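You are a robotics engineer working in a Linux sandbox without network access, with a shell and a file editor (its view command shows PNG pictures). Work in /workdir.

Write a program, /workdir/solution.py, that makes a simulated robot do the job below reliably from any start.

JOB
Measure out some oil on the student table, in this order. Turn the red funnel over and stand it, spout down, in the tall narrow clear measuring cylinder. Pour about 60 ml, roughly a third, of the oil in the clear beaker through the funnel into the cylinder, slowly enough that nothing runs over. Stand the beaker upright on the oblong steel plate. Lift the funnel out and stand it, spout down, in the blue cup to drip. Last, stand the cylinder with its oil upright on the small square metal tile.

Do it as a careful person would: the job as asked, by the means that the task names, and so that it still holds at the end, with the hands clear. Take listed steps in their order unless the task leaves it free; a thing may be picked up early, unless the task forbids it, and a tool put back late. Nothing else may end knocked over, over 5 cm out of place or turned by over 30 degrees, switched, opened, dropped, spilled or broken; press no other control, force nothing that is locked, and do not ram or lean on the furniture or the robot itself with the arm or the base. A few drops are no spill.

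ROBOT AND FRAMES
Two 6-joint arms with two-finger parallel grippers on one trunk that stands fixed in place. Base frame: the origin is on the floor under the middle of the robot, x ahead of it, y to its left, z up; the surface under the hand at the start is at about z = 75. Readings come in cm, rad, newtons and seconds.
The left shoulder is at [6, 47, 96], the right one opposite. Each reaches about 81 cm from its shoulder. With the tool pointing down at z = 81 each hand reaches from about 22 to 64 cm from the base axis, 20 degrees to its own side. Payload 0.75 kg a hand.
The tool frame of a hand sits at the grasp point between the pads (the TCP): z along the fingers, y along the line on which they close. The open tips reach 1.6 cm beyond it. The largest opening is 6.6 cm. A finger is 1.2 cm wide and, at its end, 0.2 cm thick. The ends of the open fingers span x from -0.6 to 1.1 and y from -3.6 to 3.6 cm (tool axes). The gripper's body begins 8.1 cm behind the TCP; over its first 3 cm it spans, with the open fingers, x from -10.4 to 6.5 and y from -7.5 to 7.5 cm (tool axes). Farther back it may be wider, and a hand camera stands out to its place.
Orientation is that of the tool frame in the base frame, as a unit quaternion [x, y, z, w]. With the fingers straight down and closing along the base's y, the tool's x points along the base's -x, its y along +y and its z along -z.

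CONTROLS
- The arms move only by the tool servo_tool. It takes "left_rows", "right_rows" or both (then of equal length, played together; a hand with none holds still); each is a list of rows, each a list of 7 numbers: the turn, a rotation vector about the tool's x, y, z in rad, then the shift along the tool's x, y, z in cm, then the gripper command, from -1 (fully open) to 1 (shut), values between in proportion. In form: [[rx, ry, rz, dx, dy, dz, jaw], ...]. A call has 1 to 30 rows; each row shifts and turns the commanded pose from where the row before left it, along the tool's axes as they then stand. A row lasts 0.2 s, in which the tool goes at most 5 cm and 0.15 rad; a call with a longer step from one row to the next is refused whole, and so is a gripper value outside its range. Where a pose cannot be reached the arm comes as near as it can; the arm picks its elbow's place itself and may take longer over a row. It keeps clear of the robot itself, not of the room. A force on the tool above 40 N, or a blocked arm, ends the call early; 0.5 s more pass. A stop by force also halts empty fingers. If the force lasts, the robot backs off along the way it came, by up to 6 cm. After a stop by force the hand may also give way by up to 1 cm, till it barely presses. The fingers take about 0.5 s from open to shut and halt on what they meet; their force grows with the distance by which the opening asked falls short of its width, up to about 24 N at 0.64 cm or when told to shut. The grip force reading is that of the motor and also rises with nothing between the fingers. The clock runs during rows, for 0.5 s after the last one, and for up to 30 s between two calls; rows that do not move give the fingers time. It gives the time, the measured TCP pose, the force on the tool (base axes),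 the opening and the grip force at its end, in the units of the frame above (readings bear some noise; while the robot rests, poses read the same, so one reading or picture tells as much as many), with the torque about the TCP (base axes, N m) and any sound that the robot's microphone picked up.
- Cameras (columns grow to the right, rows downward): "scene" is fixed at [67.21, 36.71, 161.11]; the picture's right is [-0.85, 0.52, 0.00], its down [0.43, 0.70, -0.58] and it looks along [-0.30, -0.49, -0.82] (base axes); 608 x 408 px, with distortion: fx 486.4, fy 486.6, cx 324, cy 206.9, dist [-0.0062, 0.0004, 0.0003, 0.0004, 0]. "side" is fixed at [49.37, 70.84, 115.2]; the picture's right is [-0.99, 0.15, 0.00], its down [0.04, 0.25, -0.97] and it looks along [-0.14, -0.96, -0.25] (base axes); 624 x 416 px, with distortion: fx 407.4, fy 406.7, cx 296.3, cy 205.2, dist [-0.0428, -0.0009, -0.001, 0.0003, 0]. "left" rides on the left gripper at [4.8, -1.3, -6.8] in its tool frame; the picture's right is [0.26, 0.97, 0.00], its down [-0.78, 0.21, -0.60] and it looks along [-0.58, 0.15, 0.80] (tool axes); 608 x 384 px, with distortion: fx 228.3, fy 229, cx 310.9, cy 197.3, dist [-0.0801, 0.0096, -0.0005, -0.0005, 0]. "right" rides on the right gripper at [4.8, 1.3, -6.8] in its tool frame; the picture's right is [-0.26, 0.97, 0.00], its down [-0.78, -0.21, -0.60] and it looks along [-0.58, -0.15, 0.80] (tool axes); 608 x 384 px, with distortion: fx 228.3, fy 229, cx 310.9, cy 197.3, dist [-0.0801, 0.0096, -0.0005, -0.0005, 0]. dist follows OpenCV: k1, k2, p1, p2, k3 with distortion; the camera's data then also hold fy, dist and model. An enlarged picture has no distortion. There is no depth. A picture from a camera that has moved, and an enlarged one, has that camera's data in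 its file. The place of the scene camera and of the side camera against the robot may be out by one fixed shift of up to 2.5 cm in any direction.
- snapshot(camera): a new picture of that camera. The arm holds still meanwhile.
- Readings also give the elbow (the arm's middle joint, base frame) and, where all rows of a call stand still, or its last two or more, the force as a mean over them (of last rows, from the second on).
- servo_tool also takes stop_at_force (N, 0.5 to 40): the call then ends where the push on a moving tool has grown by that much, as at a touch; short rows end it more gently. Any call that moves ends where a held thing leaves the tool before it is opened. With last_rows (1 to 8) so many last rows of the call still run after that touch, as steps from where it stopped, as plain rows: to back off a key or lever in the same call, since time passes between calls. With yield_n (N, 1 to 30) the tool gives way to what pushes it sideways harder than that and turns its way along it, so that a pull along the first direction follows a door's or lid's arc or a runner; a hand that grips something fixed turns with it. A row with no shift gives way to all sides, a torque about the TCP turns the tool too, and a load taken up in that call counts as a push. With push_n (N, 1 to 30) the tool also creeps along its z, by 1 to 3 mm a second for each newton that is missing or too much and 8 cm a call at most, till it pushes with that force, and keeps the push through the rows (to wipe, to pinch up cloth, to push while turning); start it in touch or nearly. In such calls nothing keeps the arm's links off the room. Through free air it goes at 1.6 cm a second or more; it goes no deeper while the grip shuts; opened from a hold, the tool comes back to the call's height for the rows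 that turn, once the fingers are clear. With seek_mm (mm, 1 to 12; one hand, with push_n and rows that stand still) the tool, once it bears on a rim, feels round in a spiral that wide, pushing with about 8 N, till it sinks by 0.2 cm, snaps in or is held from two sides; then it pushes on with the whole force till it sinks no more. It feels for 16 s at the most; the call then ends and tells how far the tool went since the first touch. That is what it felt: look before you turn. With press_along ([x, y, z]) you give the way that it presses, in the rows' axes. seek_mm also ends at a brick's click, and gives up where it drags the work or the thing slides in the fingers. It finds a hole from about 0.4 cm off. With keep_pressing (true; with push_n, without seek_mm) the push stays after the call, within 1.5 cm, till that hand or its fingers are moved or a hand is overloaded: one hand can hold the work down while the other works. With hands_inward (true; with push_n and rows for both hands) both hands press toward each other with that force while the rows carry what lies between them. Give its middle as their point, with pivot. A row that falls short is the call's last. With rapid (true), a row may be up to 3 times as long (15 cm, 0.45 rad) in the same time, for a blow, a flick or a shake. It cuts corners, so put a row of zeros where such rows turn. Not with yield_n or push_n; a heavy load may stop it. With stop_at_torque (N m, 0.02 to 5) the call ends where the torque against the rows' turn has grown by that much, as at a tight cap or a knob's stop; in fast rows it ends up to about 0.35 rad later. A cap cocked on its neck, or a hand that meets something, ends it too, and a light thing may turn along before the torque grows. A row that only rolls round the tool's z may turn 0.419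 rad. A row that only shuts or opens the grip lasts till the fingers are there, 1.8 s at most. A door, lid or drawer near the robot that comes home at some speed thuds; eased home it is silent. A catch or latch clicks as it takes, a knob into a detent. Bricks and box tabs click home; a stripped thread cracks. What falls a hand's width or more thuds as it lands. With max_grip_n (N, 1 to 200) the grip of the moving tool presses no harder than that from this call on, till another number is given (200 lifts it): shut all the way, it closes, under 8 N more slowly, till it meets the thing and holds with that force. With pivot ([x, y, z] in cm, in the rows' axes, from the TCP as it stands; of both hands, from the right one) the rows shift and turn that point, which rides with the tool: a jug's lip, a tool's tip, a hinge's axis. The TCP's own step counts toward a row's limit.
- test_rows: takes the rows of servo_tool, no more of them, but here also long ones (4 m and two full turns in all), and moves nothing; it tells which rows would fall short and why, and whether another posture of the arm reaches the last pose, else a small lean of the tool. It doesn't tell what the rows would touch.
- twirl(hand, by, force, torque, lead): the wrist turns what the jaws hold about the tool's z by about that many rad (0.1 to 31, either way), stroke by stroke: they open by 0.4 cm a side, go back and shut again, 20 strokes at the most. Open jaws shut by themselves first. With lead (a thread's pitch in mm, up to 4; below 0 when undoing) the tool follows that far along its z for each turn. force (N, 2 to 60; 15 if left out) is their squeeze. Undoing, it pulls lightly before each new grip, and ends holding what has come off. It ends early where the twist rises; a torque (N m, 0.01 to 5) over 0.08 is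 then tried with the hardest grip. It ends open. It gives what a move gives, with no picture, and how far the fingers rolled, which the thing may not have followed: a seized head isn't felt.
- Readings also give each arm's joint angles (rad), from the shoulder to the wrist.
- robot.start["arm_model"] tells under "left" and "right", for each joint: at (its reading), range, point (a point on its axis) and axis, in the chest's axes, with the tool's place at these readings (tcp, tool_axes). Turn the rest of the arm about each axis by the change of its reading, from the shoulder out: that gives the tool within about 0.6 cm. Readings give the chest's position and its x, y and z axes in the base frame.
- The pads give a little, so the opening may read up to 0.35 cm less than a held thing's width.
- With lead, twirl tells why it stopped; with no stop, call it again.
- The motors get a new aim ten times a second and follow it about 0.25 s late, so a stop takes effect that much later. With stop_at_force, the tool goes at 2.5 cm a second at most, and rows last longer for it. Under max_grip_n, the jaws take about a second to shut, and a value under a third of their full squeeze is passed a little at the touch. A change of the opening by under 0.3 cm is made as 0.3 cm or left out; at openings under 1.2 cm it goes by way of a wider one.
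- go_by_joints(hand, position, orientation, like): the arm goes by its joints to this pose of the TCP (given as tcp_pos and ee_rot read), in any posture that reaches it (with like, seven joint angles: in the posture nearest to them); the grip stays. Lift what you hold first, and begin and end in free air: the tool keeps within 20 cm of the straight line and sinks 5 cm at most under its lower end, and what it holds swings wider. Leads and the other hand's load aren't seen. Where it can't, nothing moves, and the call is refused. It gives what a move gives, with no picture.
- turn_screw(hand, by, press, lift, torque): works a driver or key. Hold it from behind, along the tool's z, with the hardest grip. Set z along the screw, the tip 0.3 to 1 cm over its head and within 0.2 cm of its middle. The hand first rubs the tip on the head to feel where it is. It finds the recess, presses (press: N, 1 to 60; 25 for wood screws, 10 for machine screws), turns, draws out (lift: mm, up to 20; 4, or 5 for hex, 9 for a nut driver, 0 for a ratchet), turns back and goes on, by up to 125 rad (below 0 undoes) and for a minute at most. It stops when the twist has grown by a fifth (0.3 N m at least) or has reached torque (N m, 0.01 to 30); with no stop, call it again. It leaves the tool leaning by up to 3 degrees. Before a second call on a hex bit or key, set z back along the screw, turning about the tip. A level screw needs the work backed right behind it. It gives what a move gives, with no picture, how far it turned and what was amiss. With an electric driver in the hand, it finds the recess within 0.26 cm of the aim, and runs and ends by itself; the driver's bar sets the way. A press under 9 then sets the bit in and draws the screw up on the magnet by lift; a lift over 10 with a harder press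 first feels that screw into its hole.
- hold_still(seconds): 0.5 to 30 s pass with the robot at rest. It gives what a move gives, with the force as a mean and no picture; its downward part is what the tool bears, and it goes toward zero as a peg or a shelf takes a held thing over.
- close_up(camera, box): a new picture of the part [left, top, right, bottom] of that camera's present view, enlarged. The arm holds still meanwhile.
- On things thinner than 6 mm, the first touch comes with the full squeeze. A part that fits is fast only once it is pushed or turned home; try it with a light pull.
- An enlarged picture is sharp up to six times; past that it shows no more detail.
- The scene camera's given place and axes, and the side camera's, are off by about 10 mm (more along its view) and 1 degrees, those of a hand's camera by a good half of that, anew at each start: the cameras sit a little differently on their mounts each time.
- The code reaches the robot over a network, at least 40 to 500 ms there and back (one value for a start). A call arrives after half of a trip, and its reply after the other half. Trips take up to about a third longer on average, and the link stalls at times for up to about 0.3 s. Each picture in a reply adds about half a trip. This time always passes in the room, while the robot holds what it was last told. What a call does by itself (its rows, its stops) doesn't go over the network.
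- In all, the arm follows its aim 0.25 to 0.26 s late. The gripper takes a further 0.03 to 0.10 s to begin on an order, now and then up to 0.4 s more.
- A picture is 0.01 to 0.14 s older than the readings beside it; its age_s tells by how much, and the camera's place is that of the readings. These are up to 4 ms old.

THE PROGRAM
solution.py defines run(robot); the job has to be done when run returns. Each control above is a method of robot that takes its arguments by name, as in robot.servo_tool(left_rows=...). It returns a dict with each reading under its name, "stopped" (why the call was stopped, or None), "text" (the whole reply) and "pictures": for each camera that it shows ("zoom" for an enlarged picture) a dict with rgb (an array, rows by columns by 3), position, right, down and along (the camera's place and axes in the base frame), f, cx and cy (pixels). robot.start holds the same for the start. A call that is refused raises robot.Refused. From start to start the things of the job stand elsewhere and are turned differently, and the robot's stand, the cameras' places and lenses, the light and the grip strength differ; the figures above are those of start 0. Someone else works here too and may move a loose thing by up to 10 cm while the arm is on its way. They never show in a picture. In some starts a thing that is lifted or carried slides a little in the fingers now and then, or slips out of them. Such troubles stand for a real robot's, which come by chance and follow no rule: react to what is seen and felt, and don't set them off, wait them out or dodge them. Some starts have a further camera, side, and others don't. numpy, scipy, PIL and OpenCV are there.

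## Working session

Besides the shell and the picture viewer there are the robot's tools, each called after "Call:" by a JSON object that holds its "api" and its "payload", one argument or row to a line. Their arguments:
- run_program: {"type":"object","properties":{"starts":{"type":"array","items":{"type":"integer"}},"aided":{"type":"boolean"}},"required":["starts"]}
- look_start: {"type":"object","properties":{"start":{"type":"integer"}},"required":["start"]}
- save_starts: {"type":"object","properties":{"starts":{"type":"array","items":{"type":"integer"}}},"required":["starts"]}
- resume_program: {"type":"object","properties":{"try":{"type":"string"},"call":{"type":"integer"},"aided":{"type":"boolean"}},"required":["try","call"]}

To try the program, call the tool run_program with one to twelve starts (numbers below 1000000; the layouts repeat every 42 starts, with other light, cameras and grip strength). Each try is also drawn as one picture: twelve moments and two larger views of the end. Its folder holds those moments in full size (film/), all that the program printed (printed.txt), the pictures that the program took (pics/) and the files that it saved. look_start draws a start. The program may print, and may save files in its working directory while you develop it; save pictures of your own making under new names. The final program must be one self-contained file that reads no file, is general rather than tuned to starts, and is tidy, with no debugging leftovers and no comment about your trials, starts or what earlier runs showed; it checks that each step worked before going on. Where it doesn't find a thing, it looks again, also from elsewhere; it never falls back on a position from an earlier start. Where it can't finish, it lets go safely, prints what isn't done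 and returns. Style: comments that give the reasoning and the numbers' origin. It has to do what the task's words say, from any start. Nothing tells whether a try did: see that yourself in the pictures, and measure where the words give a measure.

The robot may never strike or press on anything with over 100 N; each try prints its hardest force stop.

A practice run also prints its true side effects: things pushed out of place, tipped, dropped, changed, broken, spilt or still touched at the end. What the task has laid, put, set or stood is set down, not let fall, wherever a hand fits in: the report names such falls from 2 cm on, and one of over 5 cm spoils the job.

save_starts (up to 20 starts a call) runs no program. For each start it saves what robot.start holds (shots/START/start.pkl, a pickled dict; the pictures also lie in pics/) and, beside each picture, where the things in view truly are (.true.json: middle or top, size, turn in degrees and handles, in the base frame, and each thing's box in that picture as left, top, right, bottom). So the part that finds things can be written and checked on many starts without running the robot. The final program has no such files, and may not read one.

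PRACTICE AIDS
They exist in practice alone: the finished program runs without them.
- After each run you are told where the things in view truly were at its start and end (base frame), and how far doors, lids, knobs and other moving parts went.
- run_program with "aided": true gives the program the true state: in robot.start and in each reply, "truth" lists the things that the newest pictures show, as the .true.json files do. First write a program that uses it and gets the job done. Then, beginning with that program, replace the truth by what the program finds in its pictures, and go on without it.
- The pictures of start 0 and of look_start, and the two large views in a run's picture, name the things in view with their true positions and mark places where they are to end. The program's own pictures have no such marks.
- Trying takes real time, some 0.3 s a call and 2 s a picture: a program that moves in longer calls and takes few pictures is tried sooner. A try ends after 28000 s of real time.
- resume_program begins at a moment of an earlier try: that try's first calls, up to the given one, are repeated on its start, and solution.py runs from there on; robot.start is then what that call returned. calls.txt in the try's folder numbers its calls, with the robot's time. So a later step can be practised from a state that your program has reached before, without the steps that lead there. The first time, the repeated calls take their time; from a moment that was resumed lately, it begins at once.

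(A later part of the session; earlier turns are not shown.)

View /workdir/dev/s1.png

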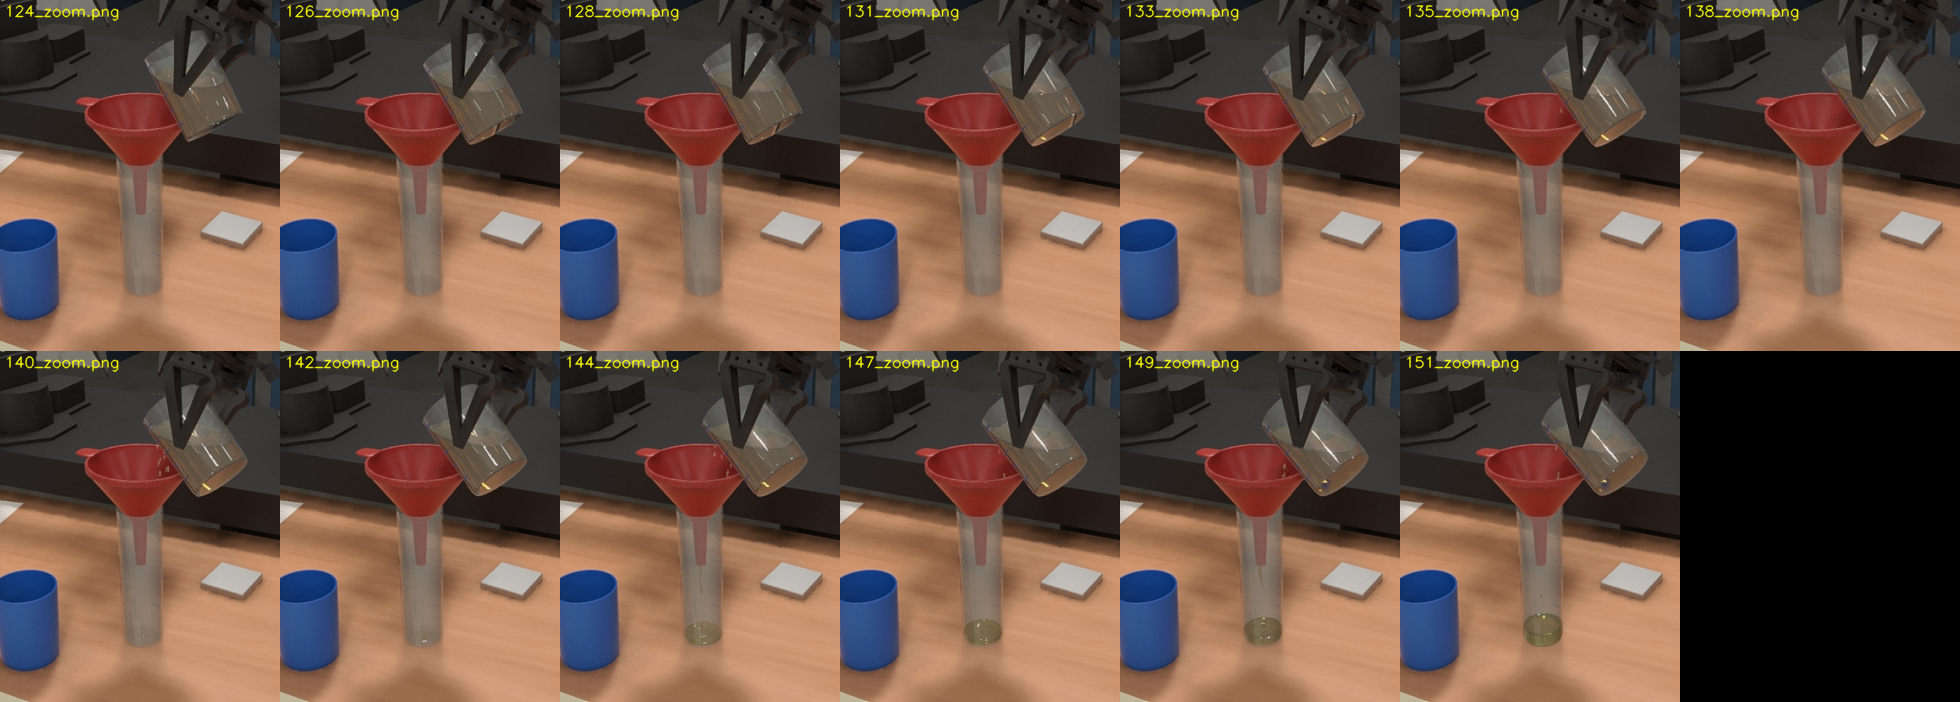

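View /workdir/dev/s2.png

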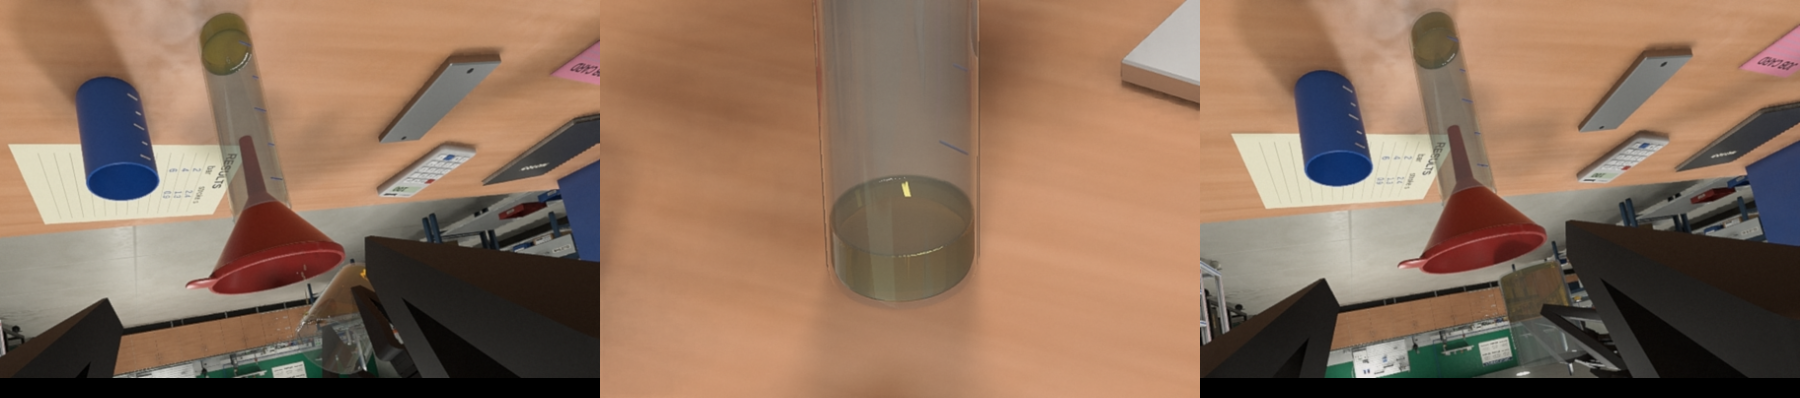

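```bash
cd /workdir; ls; ls runs | tail -20; wc -l src/*.py dev/*.py; cat dev/build.sh; cat src/p1_geometry.py src/p2_arm.py
```

```text
dev
pics
runs
shots
solution.py
src
start0
010_start19
011_start16
011_start21
011_start23
012_start16
012_start21
012_start23
013_start100
013_start101
013_start102
013_start103
013_start104
013_start105
013_start106
013_start107
013_start108
013_start109
013_start110
013_start111
014_start19
   131 src/p1_geometry.py
   106 src/p2_arm.py
   152 src/p3_shapes.py
   385 src/p4_vision.py
   225 src/p5_plan.py
   404 src/p6_job.py
    10 dev/common.py
    85 dev/dbg.py
    19 dev/e1.py
    35 dev/e2.py
    16 dev/e2h.py
    61 dev/e3.py
    14 dev/fing0.py
    54 dev/fing1.py
    24 dev/fr.py
    45 dev/herr.py
    25 dev/herr2.py
    37 dev/kin.py
  1403 dev/lib.py
    67 dev/mot0.py
    22 dev/pourtest.py
    31 dev/shape.py
    17 dev/sheet.py
     7 dev/show.py
    16 dev/survey0.py
    32 dev/t1.py
    24 dev/t2.py
    25 dev/t3.py
    14 dev/tab.py
     8 dev/tab2.py
    71 dev/vis0.py
  3565 total
cd /workdir/src; cat p[0-9]*.py > /workdir/dev/lib.py; cd /workdir/dev; cat lib.py "$@" > /workdir/solution.py
import itertools

import cv2
import numpy as np
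from scipy.sparse.csgraph import dijkstra
from scipy.spatial.transform import Rotation


class Trouble(Exception):
    """A step cannot be done as things stand."""


# ---------------------------------------------------------------------------
# Poses and arm kinematics.  Lengths are in cm, angles in rad.  A pose is a
# 4 x 4 matrix, and all helpers also take stacks of them.
# ---------------------------------------------------------------------------

X, Y, Z = 0, 1, 2
UP = np.array([0.0, 0.0, 1.0])


def shift(x=0.0, y=0.0, z=0.0):
    x, y, z = np.broadcast_arrays(x, y, z)
    T = np.tile(np.eye(4), x.shape + (1, 1))
    T[..., 0, 3], T[..., 1, 3], T[..., 2, 3] = x, y, z
    return T


def at(point):
    return shift(*np.moveaxis(np.asarray(point, float), -1, 0))


def turn(axis, angle):
    T = np.tile(np.eye(4), np.shape(angle) + (1, 1))
    i, j = (axis + 1) % 3, (axis + 2) % 3
    T[..., i, i] = T[..., j, j] = np.cos(angle)
    T[..., j, i] = np.sin(angle)
    T[..., i, j] = -np.sin(angle)
    return T


def invert(T):
    out = np.zeros_like(T)
    out[..., :3, :3] = np.swapaxes(T[..., :3, :3], -1, -2)
    out[..., :3, 3] = -(out[..., :3, :3] @ T[..., :3, 3:])[..., 0]
    out[..., 3, 3] = 1
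    return out


def apply(T, points):
    return points @ np.swapaxes(T[..., :3, :3], -1, -2) + T[..., None, :3, 3]


def to_pose(v):
    """Pose from six numbers: a shift and a rotation vector."""
    v = np.asarray(v, float)
    T = at(v[..., :3])
    T[..., :3, :3] = Rotation.from_rotvec(v[..., 3:].reshape(-1, 3)).as_matrix().reshape(v.shape[:-1] + (3, 3))
    return T


def to_six(T):
    spin = Rotation.from_matrix(T[..., :3, :3].reshape(-1, 3, 3)).as_rotvec()
    return np.concatenate([T[..., :3, 3], spin.reshape(T.shape[:-2] + (3,))], -1)


def length(v):
    return np.sqrt(np.sum(np.square(v), -1))


def unit(v):
    return v / np.maximum(length(v), 1e-9)[..., None]


def wrap(angle):
    return (angle + np.pi) % (2 * np.pi) - np.pi


def bearing(v):
    return np.arctan2(v[..., 1], v[..., 0])


def aim(heading, dip):
    """Tool axes with the fingers along that heading, dipping that much, closing level, camera below."""
    return turn(Z, heading) @ turn(Y, np.pi / 2 + np.asarray(dip))


# Link lengths and joint ranges as in robot.start["arm_model"]; the upper arm has a 6 cm crank.
HANDS = ("left", "right")
OTHER = {"left": "right", "right": "left"}
SIDE = {"left": 1, "right": -1}
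SHOULDER = {hand: np.array([6.0, 47.0 * SIDE[hand], 96.0]) for hand in HANDS}
UPPER_ARM, FOREARM, HAND_LENGTH, CRANK = 30.594, 30.0, 19.97, np.arctan2(6, 30)
# The ranges less about 0.13, the room that calibration and sag need.  The wrist bend stops at
# 1.85, since near its upper end the hand meets the forearm.
JOINT_LOW = np.array([-2.9, -1.6, 0.22, -2.92, -1.70, -2.92])
JOINT_HIGH = np.array([2.9, 1.16, 2.95, 2.92, 1.85, 2.92])


def links(hand, q):
    """Poses of the elbow, the wrist and the tool for the six joint angles q."""
    q = np.moveaxis(np.asarray(q, float), -1, 0)
    sign = -SIDE[hand]
    elbow = at(SHOULDER[hand]) @ turn(Z, sign * q[0]) @ turn(Y, q[1] + CRANK) @ shift(z=UPPER_ARM)
    wrist = elbow @ turn(Y, q[2] - CRANK) @ shift(z=FOREARM) @ turn(Z, sign * q[3])
    return elbow, wrist, wrist @ turn(Y, q[4]) @ turn(Z, sign * q[5]) @ shift(z=HAND_LENGTH)


def forward(hand, q):
    return links(hand, q)[2]


def inverse(hand, T, bend):
    """Elbow-up joint angles for the tool pose T with the wrist bent to the side bend (+1 or -1); NaN if too far."""
    sign = -SIDE[hand]
    wrist = T[..., :3, 3] - HAND_LENGTH * T[..., :3, 2] - SHOULDER[hand]
    cos = (length(wrist) ** 2 - UPPER_ARM ** 2 - FOREARM ** 2) / (2 * UPPER_ARM * FOREARM)
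    elbow = np.arccos(np.clip(cos, -1, 1))
    lean = (np.arctan2(length(wrist[..., :2]), wrist[..., 2])
            - np.arctan2(FOREARM * np.sin(elbow), UPPER_ARM + FOREARM * np.cos(elbow)))
    W = invert(turn(Z, bearing(wrist)) @ turn(Y, lean + elbow)) @ T
    q = np.stack([sign * bearing(wrist), lean - CRANK, elbow + CRANK,
                  sign * np.arctan2(bend * W[..., 1, 2], bend * W[..., 0, 2]),
                  bend * np.arccos(np.clip(W[..., 2, 2], -1, 1)),
                  sign * np.arctan2(bend * W[..., 2, 1], -bend * W[..., 2, 0])], -1)
    return np.where((np.abs(cos) < 1)[..., None], q, np.nan)


def joint_room(q):
    """How far the worst joint is from the end of its range; negative outside it or out of reach."""
    return np.nan_to_num(np.minimum(q - JOINT_LOW, JOINT_HIGH - q).min(-1), nan=-1.0)


# ---------------------------------------------------------------------------
# Driving an arm
# ---------------------------------------------------------------------------

FULL_OPENING = 6.6
# The soft joints stay behind their command by a part that grows with the weight they bear and by
# a part from friction, against the way they last moved.  Both were fitted to commanded less
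# measured angles (rad; the load is in units of 30 cm of lever on the forearm's weight).
SAG = np.array([0.0, 0.011, 0.007, 0.017, 0.010, 0.0])
FRICTION = np.array([0.0035, 0.007, 0.008, 0.004, 0.0045, 0.004])
FRICTION_PER_LOAD = np.array([0.0, 0.0065, 0.001, 0.0, 0.0, 0.0])
# Joint travel in one 0.2 s row at full pace; with it the tool stays under 5 cm and 0.15 rad a row.
ROW_TRAVEL = np.array([0.06, 0.06, 0.07, 0.12, 0.12, 0.14])


def weight_load(hand, q):
    """The slope of the arm's potential energy along each joint."""
    def energy(q):
        elbow, wrist, tool = links(hand, q)
        return (0.6 * elbow[..., 2, 3] + wrist[..., 2, 3] + 12 * tool[..., 2, 2] - tool[..., 2, 0]) / 30
    return (energy(q[..., None, :] + 1e-4 * np.eye(6)) - energy(q)[..., None]) / 1e-4


class Arm:
    """Makes one arm follow paths given in joint readings."""

    def __init__(self, robot, hand):
        self.robot, self.hand = robot, hand
        self.read(robot.start)
        self.goal = self.q.copy()       # where the readings should be
        self.command = self.q.copy()    # what the motors are told for that
        self.play = np.zeros(6)         # the side of its friction band each joint is on, -1 to 1
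        self.trim = np.zeros(6)         # what the lag model misses at present, as with a load
        self.jaw = -1.0

    def read(self, reply):
        self.q = np.delete(np.array(reply[self.hand + "_joint angles"], float), 2)  # the third is a dummy
        self.opening = reply[self.hand + "_gripper_width"]

    def jump(self, q):
        """Goes to q by the robot's own joint move, which also makes the commanded pose known."""
        T = forward(self.hand, q)
        self.read(self.robot.go_by_joints(
            hand=self.hand, position=T[:3, 3].tolist(), like=np.insert(q, 2, 0.0).tolist(),
            orientation=Rotation.from_matrix(T[:3, :3]).as_quat().tolist()))
        self.command, self.goal = np.array(q, float), self.q.copy()
        self.play, self.trim = np.zeros(6), np.zeros(6)

    def send(self, commands, jaws, **options):
        poses = forward(self.hand, np.vstack([self.command, commands]))
        steps = to_six(invert(poses[:-1]) @ poses[1:])
        rows = np.column_stack([steps[:, 3:], steps[:, :3], np.broadcast_to(jaws, len(steps))])
        reply = self.robot.servo_tool(**{self.hand + "_rows": rows.tolist()}, **options)
        self.read(reply)
        self.command, self.jaw = commands[-1], rows[-1, 6]
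        if reply["stopped"] or np.abs(self.q - self.command).max() > 0.2:
            self.jump(self.q)
            raise Trouble(f"the {self.hand} arm was held up ({reply['stopped']})")

    def follow(self, path, pace=1.0):
        """Moves through the joint angles in path, from rest to rest; pace 1 is about 20 cm/s at the most."""
        path = np.vstack([self.goal, path])
        moves = to_six(invert(forward(self.hand, path[:-1])) @ forward(self.hand, path[1:]))
        rows = np.max([np.abs(np.diff(path, axis=0) / ROW_TRAVEL).max(1),
                       length(moves[:, :3]) / 4.0, length(moves[:, 3:]) / 0.12], axis=0)
        clock = np.concatenate([[0], np.cumsum(rows + 1e-9)]) / pace
        # The robot rests between calls, so each call eases in and out, which takes 1.5 times the rows.
        calls = int(np.ceil(clock[-1] / 19))
        count = int(np.ceil(1.5 * clock[-1] / calls)) + 1
        ease = np.arange(1, count + 1) / count
        ease = ease ** 2 * (3 - 2 * ease)
        for call in range(calls):
            times = (call + ease) * clock[-1] / calls
            goals = np.column_stack([np.interp(times, clock, joint) for joint in path.T])
            commands = []
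            for goal, load in zip(goals, weight_load(self.hand, goals)):
                # A joint that turns back has crossed its band after 0.004 rad; one that stands keeps its side.
                self.play = np.clip(self.play + (goal - self.goal) / 0.002, -1, 1)
                self.goal = goal
                friction = FRICTION + FRICTION_PER_LOAD * np.abs(load)
                commands.append(goal + SAG * load + friction * self.play + self.trim)
            self.send(np.array(commands), self.jaw)

    def miss(self):
        """How far the tool rests from its goal, in cm; 0.1 rad counts as 1 cm."""
        error = to_six(invert(forward(self.hand, self.q)) @ forward(self.hand, self.goal))
        return length(error[:3]) + 10 * length(error[3:])

    def settle(self, within=0.2):
        """Trims away what is left of the lag.  Only for free air: against a contact it would press."""
        for _ in range(3):
            if self.miss() < within:
                return
            goal, error = self.goal, self.goal - self.q
            # Joints that fell short need more trim; those that overshot also cross their band.
            self.trim = np.clip(self.trim + 0.8 * error, -0.04, 0.04)
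            self.goal = goal - np.where(np.abs(error) > 0.002, error, 0)
            self.follow(goal[None], 0.3)

    def grip(self, opening, rows=4, **options):
        """Brings the fingers to that opening over so many rows; 0 shuts them on what they meet."""
        jaws = np.linspace(self.jaw, 1 - 2 * opening / FULL_OPENING, rows + 1)[1:]
        jaws = np.concatenate([jaws, jaws[-1:], jaws[-1:]])
        self.send(np.tile(self.command, (len(jaws), 1)), jaws, **options)
```

```bash
cd /workdir; cat src/p3_shapes.py src/p5_plan.py
```

```text
# ---------------------------------------------------------------------------
# The things and the robot as shapes.  Sizes were measured on enlarged pictures.
# A thing's origin is the middle of its foot (the funnel's: of its mouth), z along its axis.
# ---------------------------------------------------------------------------

TABLE = 75.0
# Round things as (height, radius) along their axis.
PROFILE = {
    "funnel": np.array([[0.0, 5.73], [0.63, 5.68], [7.25, 0.8], [12.45, 0.57]]),
    "cylinder": np.array([[0.0, 2.16], [17.0, 2.57]]),
    "beaker": np.array([[0.0, 2.95], [9.0, 3.28]]),
    "cup": np.array([[0.0, 3.25], [9.0, 3.52]]),
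}
# Flat things as half length, half width and thickness.
SLAB = {"plate": (7.0, 3.5, 1.2), "tile": (3.2, 3.2, 0.9)}
THINGS = (*PROFILE, *SLAB)
WALL, FLOOR = 0.15, 0.25  # thickness of the glass
TAB_MIDDLE = 6.8  # the funnel's 2 x 2 cm tab lies in the plane of its mouth

# Each kind of outline is an edge in one mix of red, green and blue, higher inside the thing.  The
# "red" and "grey" mixes are zero on the orange wood, lit or shaded, so shadows make no edges in them.
TINTS = {"red": (1.0, -1.4, 0.0), "blue": (-0.6, 0.0, 0.6), "grey": (-1.0, 0.0, 1.7),
         "glass": (-1.8, 0.55, 0.9), "oil": (-0.5, -0.1, -0.4), "black": (-0.15, -0.15, -0.15)}
TINT = {name: index for index, name in enumerate(TINTS)}


def radius(name, height):
    return np.interp(height, *PROFILE[name].T)


def ring(r, z, angles):
    """Points on a circle about the axis, with their tangents."""
    cos, sin = np.cos(angles), np.sin(angles)
    return np.stack([r * cos, r * sin, z + 0 * cos], -1), np.stack([-sin, cos, 0 * cos], -1)


def frustum_outline(low, high, eye, counts, tint):
    """The outline of a cut cone seen from eye, with so many points on its low rim, each flank and its high rim.

    Gives points, directions (the inside lies to their right in the picture), tints and whether
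    each point is on the outline.
    """
    (z0, r0), (z1, r1) = low, high
    toward = bearing(eye)[..., None]
    graze = ((r0 + (r1 - r0) * (eye[..., 2] - z0) / (z1 - z0)) / np.maximum(length(eye[..., :2]), 1e-6))[..., None]
    parts = []
    for side in (1, -1):
        angle = toward + side * np.arccos(np.clip(graze, -1, 1))
        a, b = ring(r0, z0, angle)[0], ring(r1, z1, angle)[0]
        points = a + ((np.arange(counts[1]) + 0.5) / max(counts[1], 1))[:, None] * (b - a)
        parts.append((points, -side * unit(b - a) + 0 * points, (np.abs(graze) < 1) & (points[..., 0] < np.inf)))
    for z, r, count, outward in ((z0, r0, counts[0], -1), (z1, r1, counts[2], 1)):
        angles = 2 * np.pi * (np.arange(count) + 0.5) / max(count, 1)
        points, tangents = ring(r, z, toward + angles)
        end_seen = (eye[..., 2:] - z) * outward > 0
        parts.append((points, tangents * np.where(end_seen, -outward, outward)[..., None],
                      (np.cos(angles) > graze) != end_seen))
    points, directions, shown = (np.concatenate(p, eye.ndim - 1) for p in zip(*parts))
    return points, directions, np.full(shown.shape, TINT[tint]), shown


def polyline_outline(corners, counts, eye, tint):
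    """Outline points along straight edges, for the same use as frustum_outline."""
    points, directions = [], []
    for a, b, count in zip(corners[:-1], corners[1:], counts):
        points.append(a + ((np.arange(count) + 1) / (count + 1))[:, None] * (b - a))
        directions.append(np.tile(unit(b - a), (count, 1)))
    points, directions = np.vstack(points), np.vstack(directions)
    shape = eye.shape[:-1] + points.shape
    return (np.broadcast_to(points, shape), np.broadcast_to(directions, shape),
            np.full(shape[:-1], TINT[tint]), np.ones(shape[:-1], bool))


def finger_outline(opening, eye):
    """The edges of both V-shaped fingers that their own camera sees, in the tool frame."""
    parts = []
    for side in (1, -1):
        y = opening / 2
        corners = np.array([[-1.88, y + 0.44, -2.9], [-0.29, y, 1.6], [0.66, y, 1.6],
                            [0.67, y + 0.25, 1.6], [1.40, y + 1.71, -1.9]]) * [1, side, 1]
        parts.append(polyline_outline(corners[::side], [16, 4, 0, 16][::side], eye, "black"))
    return parts


def outline(name, eye, fill=0.0, density=1.0):
    """The outline of a thing seen from eye (in the thing's frame); fill is the height of its oil."""
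    def counts(*numbers):
        return [int(np.ceil(n * density)) for n in numbers]

    if name == "fingers":
        parts = finger_outline(fill, eye)
    elif name in SLAB:
        a, b, top = SLAB[name]
        # The edges are rounded, so the top face seems to end a little below the top.
        corners = np.array([[a, b, 0], [a, -b, 0], [-a, -b, 0], [-a, b, 0], [a, b, 0]]) + (top - 0.13) * UP
        parts = [polyline_outline(corners, counts(10, 16 if a > b else 10) * 2, eye, "grey")]
    elif name == "funnel":
        mouth, band, neck, tip = PROFILE[name]
        parts = [frustum_outline(mouth, band, eye, counts(44, 0, 44), "red"),
                 frustum_outline(band, neck, eye, counts(0, 12, 0), "red"),
                 frustum_outline(neck, tip, eye, counts(0, 8, 6), "red")]
    elif name == "cup":
        parts = [frustum_outline(*PROFILE[name], eye, counts(28, 12, 28), "blue")]
    elif fill < 1:
        parts = [frustum_outline(*PROFILE[name], eye, counts(24, 20, 24), "glass")]
    else:
        bottom, level = ((z, radius(name, z) - WALL) for z in (FLOOR, fill))
        rim = PROFILE[name][-1]
        parts = [frustum_outline(bottom, level, eye, counts(28, 2 * fill, 0), "oil"),
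                 frustum_outline((fill, radius(name, fill)), rim, eye, counts(0, rim[0] - fill, 20), "glass")]
    return tuple(np.concatenate(p, eye.ndim - 1) for p in zip(*parts))


def gripper_spheres(opening):
    """Spheres (x, y, z, radius) that cover a hand, in its tool frame; the first ten are the fingers."""
    y = opening / 2
    finger = np.array([[0.15, y + 0.15, 1.2, 0.55], [0.1, y + 0.55, 0.0, 0.95], [-0.1, y + 1.1, -2.0, 1.5],
                       [-0.25, y + 1.7, -4.5, 2.2], [0.0, y + 2.0, -7.0, 2.5]])
    rail = [[0.0, y, -10.0, 2.5] for y in (-5.5, -1.8, 1.8, 5.5)]
    rest = [[4.6, -1.3, -8.5, 2.1], [4.6, 1.3, -8.5, 2.1], [-8.0, 0.0, -11.5, 3.3], [-4.0, 0.0, -11.5, 3.3],
            [0.0, 0.0, -13.5, 3.7], [0.0, 0.0, -17.0, 3.7]]
    return np.vstack([finger, finger * [1, -1, 1, 1], rail, rest])


def moved_spheres(T, spheres):
    centres = apply(T, spheres[:, :3])
    return np.concatenate([centres, np.broadcast_to(spheres[:, 3:], centres.shape[:-1] + (1,))], -1)


def arm_spheres(hand, q, opening):
    """Spheres that cover the hand, the forearm and the upper arm, in the base frame."""
    elbow, wrist, tool = links(hand, q)
    forearm = np.array([[0, 0, -z, 3.8] for z in np.linspace(0, FOREARM, 7)])
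    upper = np.array([[0, 0, -z, 5.0] for z in np.linspace(6, UPPER_ARM, 4)])
    return np.concatenate([moved_spheres(tool, gripper_spheres(opening)), moved_spheres(wrist, forearm),
                           moved_spheres(elbow, upper)], -2)


def distance_to(name, points):
    """About how far points (in the thing's frame) lie outside it, as if it were solid."""
    if name in SLAB:
        a, b, top = SLAB[name]
        out = np.abs(points - top / 2 * UP) - [a, b, top / 2]
        return length(np.maximum(out, 0)) + np.minimum(out.max(-1), 0)
    z, profile = points[..., 2], PROFILE[name]
    side = length(points[..., :2]) - radius(name, z)
    if name == "funnel":
        side = side * 0.81  # the cosine of the cone's 36 degrees
    end = np.maximum(-z, z - profile[-1, 0])
    return np.hypot(np.maximum(side, 0), np.maximum(end, 0)) + np.minimum(np.maximum(side, end), 0)


# ---------------------------------------------------------------------------
# Planning.  Joint angles here are the true ones: readings plus the offsets found.
# ---------------------------------------------------------------------------

HEADINGS = turn(Z, np.radians(np.arange(0, 360, 12)))
# The arms stand on a platform whose front edge and top are at about this x and z.
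PLATFORM = (18.0, 83.5)
# Under this bend the wrist is near its singular posture, where small tool moves swing it round.
LEAST_BEND = 0.28
# How much a joint's travel counts in the length of a way.
JOINT_WEIGHT = np.array([1.0, 1.0, 0.8, 0.4, 0.5, 0.25])


def side_grips(heights, dips, short=0.0):
    """Tool poses, in a round thing's frame, that take it from the side with the fingers sloping down."""
    return np.array([shift(z=height) @ aim(0.0, dip) @ shift(z=-short) for height in heights for dip in dips])


def rim_grips(slants):
    """Tool poses, in the funnel's frame, that pinch its wall just inside the rim, one finger in and one out."""
    # The fingers follow the 36 degree cone, turned by a slant in the plane of the wall for more reach.
    wall = shift(5.45, 0, 0.6) @ turn(Y, -np.radians(36)) @ turn(Z, np.pi / 2)
    return np.array([wall @ turn(Y, slant) @ shift(z=0.4) @ turn(Z, flip) for slant in slants for flip in (0, np.pi)])


def surface_spheres(name):
    """Points (as spheres of no size) over the outside of a round thing, about 2 cm apart."""
    top = PROFILE[name][-1, 0]
    rings = [ring(radius(name, z), z, np.linspace(0, 2 * np.pi, 4 + int(2 * radius(name, z)), endpoint=False))[0]
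             for z in np.linspace(0, top, 2 + int(top / 3))]
    return np.pad(np.vstack(rings), ((0, 0), (0, 1)))


def travel(a, b):
    return length((a - b) * JOINT_WEIGHT)


class Planner:
    """Judges postures of one arm among the things as they are now known, and finds ways between them."""

    def __init__(self, world, hand, openings):
        self.world, self.hand = world, hand
        self.foot = world.foot(hand)
        self.opening = openings[hand]
        self.start = world.q[hand] + world.offsets(hand)
        self.things = {name: world.pose(name) for name in world.anchor if world.holder.get(name) != hand}
        self.load = None
        for name, holder in world.holder.items():
            if holder == hand:
                self.load = name, invert(world.tool(hand)) @ world.pose(name)
        other = OTHER[hand]
        self.other_arm = arm_spheres(other, world.q[other] + world.offsets(other), openings[other])
        self.other_arm[:, :3] += world.foot(other)

    def joints(self, T, bend):
        return inverse(self.hand, at(-self.foot) @ T, bend)

    def tool(self, q):
        return at(self.foot) @ forward(self.hand, q)

    def spheres(self, q, opening):
        spheres = arm_spheres(self.hand, q, opening)
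        spheres[..., :3] += self.foot
        return spheres

    def gap_to_things(self, spheres, names):
        gap = np.full(spheres.shape[:-2], 99.0)
        for name in names:
            points = apply(invert(self.things[name]), spheres[..., :3])
            distance = distance_to(name, points)
            if name == "funnel":
                tabs = ring(TAB_MIDDLE, 0.0, self.world.tab_places()[::2])[0]
                distance = np.minimum(distance, length(points[..., None, :] - tabs).min(-1) - 0.8)
            gap = np.minimum(gap, (distance - spheres[..., 3]).min(-1))
        return gap

    def gap(self, q, opening=None, load=None, target=None, support=(), arms=True):
        """The least distance from arm and load to anything else, for a stack of postures.

        The fingers may touch the target, and the load may touch its supports.
        """
        spheres = self.spheres(q, self.opening if opening is None else opening)
        others = [name for name in self.things if name != target and (load is None or name != load[0])]
        gap = self.gap_to_things(spheres, others)
        if target in self.things:
            gap = np.minimum(gap, self.gap_to_things(spheres[..., 10:, :], [target]) + 1.0)
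        if load is not None:
            carried = moved_spheres(self.tool(q) @ load[1], surface_spheres(load[0]))
            gap = np.minimum(gap, self.gap_to_things(carried, [name for name in others if name not in support]))
            if not support:
                gap = np.minimum(gap, carried[..., 2].min(-1) - TABLE)
            spheres = np.concatenate([carried + [0, 0, 1.5 * bool(support), 0], spheres], -2)
        moving = spheres[..., :-4, :]  # the upper arm is always over the platform
        x, z, r = moving[..., 0], moving[..., 2], moving[..., 3]
        platform = np.hypot(np.maximum(x - PLATFORM[0], 0), np.maximum(z - PLATFORM[1], 0))
        gap = np.minimum(gap, (np.minimum(z - TABLE, platform) - r).min(-1))
        if arms:
            a, b = spheres[..., :3], self.other_arm[:, :3]
            apart = np.sqrt(np.maximum(np.sum(a * a, -1)[..., None] + np.sum(b * b, -1) - 2 * a @ b.T, 0))
            gap = np.minimum(gap, (apart - spheres[..., 3:] - self.other_arm[:, 3]).min((-1, -2)) - 1.0)
        return gap

    def rate(self, poses, *checks):
        """Rates short runs of tool poses (..., steps, 4, 4) for both wrist bends.

        Each check is the steps it applies to and arguments for gap.  Gives merits (2, ...), minus
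        infinity for what cannot be done, and joint angles (2, ..., steps, 6).
        """
        q = np.array([self.joints(poses, bend) for bend in (1, -1)])
        room = np.minimum(joint_room(q), np.nan_to_num(np.abs(q[..., 4])) - LEAST_BEND).min(-1)
        smooth = np.nan_to_num(np.abs(np.diff(q, axis=-2))).max((-1, -2)) < 1.2
        good = (room > 0) & smooth
        merit = np.full(room.shape, -np.inf)
        if good.any():
            gap = np.min([self.gap(q[good][:, steps], arms=False, **options).min(-1) for steps, options in checks], 0)
            # Room to spare counts up to 4 cm and 0.25 rad; a rolled-over forearm is less stiff and sure.
            merit[good] = np.where(gap > 0.4, 3 * np.log(np.clip(gap, 0.4, 4) / 4), -np.inf) \
                + 8 * np.minimum(room[good] - 0.25, 0) - 0.3 * np.abs(q[good][..., 3]).max(-1)
        return merit, q

    def line(self, T):
        """Joint angles that take the tool straight to T."""
        begin = self.tool(self.start)
        step = to_six(invert(begin) @ T)
        count = 2 + int(max(length(step[:3]) / 0.7, length(step[3:]) / 0.04))
        return self.along(begin @ to_pose(np.linspace(0, 1, count)[1:, None] * step))

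    def along(self, poses):
        path = self.joints(poses, np.sign(self.start[4]))
        # Corrections may use up a little of the room that the plan left.
        if joint_room(path).min() < -0.05 or np.abs(np.diff(np.vstack([self.start, path]), axis=0)).max() > 0.5:
            raise Trouble(f"the {self.hand} arm cannot go straight there")
        return path

    def way(self, goal, lean=None):
        """A free way to the posture goal, straight in the joints between via postures.

        With lean, the load's axis keeps within that angle of the vertical.
        """
        ends = np.array([self.start, goal])
        tools, end_gaps = self.tool(ends), self.gap(ends, load=self.load)

        def free(q):
            # 3 cm from everything, except close to the two ends, which may be nearer than that.
            T = self.tool(q)
            away = length(T[:, None, :3, 3] - tools[:, :3, 3])
            ok = self.gap(q, load=self.load) > np.minimum((end_gaps - 0.3 + 0.15 * away).min(1), 3.0)
            return ok if lean is None else ok & (np.abs((T @ self.load[1])[:, 2, 2]) > np.cos(lean))

        def between(a, b):
            return np.linspace(a, b, 3 + int(travel(a, b) / 0.025))

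        if free(between(*ends)).all():
            return self.past_singularity(ends)
        rng = np.random.default_rng(0)
        share = np.clip(rng.uniform(-0.3, 1.3, (500, 1)), 0, 1)
        places = tools[0, :3, 3] + share * (tools[1, :3, 3] - tools[0, :3, 3])
        places += rng.normal(0, 1, (500, 3)) * rng.uniform(0, 9, (500, 1)) + rng.uniform(0, 24, (500, 1)) * UP
        poses = turn(Z, rng.normal(0, 0.35, 500)) @ tools[share.round().astype(int)[:, 0]]
        poses[:, :3, 3] = places
        vias = np.vstack([self.joints(poses, 1), self.joints(poses, -1),
                          ends[0] + share * (ends[1] - ends[0]) + rng.normal(0, 0.25, (500, 6)) - [0, 0.3, 0, 0, 0, 0]])
        vias = rng.permutation(vias[joint_room(vias) > 0])
        nodes = np.vstack([ends, vias[free(vias)][:160]])
        costs, checked = travel(nodes[:, None], nodes) + 0.1, set()
        for _ in range(900):
            distances, before = dijkstra(costs, indices=1, return_predecessors=True)
            if np.isinf(distances[0]):
                break
            chain = [0]
            while chain[-1] != 1:
                chain.append(before[chain[-1]])
            for a, b in zip(chain, chain[1:]):
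                if (a, b) not in checked and not free(between(nodes[a], nodes[b])).all():
                    costs[a, b] = costs[b, a] = np.inf
                    break
                checked.add((a, b))
            else:
                return self.past_singularity(nodes[chain])
        raise Trouble(f"no free way for the {self.hand} arm")

    @staticmethod
    def past_singularity(corners):
        """Fills in a way; where the wrist is straight the forearm's roll waits, so the robot cannot mistake it."""
        path = np.vstack([np.linspace(a, b, 60)[1:] for a, b in zip(corners, corners[1:])])
        steps = np.diff(np.vstack([corners[0], path]), axis=0)
        owed = 0.0
        for q, step in zip(path[:-1], steps):
            paid = -step[3] if abs(q[4]) < 0.12 else np.clip(owed, -0.03, 0.03)
            owed -= paid
            q[3] -= owed
            q[5] += owed  # the hand's own roll stands in for it meanwhile
        return np.clip(path, JOINT_LOW - 0.08, JOINT_HIGH + 0.08)

    def lookouts(self, points, busy, dips=(0.5, 0.9)):
        """Postures from which this hand's camera sees the points past the other arm, best first.

        busy holds spheres for the other arm's coming postures; dips bounds how steeply to look down.
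        """
        middle = points.mean(0)
        grid = np.array(list(itertools.product(np.radians(np.arange(0, 360, 12)), np.linspace(*dips, 4), (26, 34, 44, 56))))
        heading, dip, distance = grid.T
        # The strip of the picture that the fingers leave free lies 12 degrees off the tool's axis.
        eyes = middle - distance[:, None] * aim(heading, dip)[:, :3, 2]
        poses = at(eyes) @ aim(heading, dip + 0.21) @ at(-self.world.mounts[self.hand][:3, 3])
        q = np.vstack([self.joints(poses, 1), self.joints(poses, -1)])
        good = (joint_room(q) > 0) & (np.abs(q[:, 4]) > 0.15) & (np.abs(q[:, 3]) < 2.0)
        q, eyes, distance = q[good], np.vstack([eyes, eyes])[good], np.tile(distance, 2)[good]
        spheres = self.spheres(q, FULL_OPENING)
        apart = (length(spheres[:, :, None, :3] - busy[:, :3]) - spheres[:, :, 3:] - busy[:, 3]).min((1, 2))
        lowest = (spheres[..., 2] - spheres[..., 3])[:, :-4].min(1)
        rays = eyes[:, None] - points
        nearest = np.clip(np.einsum("cpi,psi->cps", unit(rays), busy[:, :3] - points[:, None]), 0, None)
        passing = points[:, None] + unit(rays)[:, :, None] * nearest[..., None]
        seen = (length(passing - busy[:, :3]) > busy[:, 3]).all(2)
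        marks = points[:, None] + unit(rays)[:, :, None] * np.arange(2.0, 26.0, 1.5)[:, None]
        for name in set(PROFILE) & set(self.things):
            if distance_to(name, apply(invert(self.things[name]), points)).min() > 0.1:
                seen &= distance_to(name, apply(invert(self.things[name]), marks)).min(2) > 0.3
        merit = (10 * seen.mean(1) - 0.06 * distance - 0.5 * travel(q, self.start) + 0.3 * np.minimum(apart, 14)
                 + 0.3 * np.minimum(lowest, 96))  # over the top of the tallest thing, even if that is moved
        good = (apart > 5) & (self.gap(q, FULL_OPENING) > 4)
        return q[good][np.argsort(-merit[good])]
```

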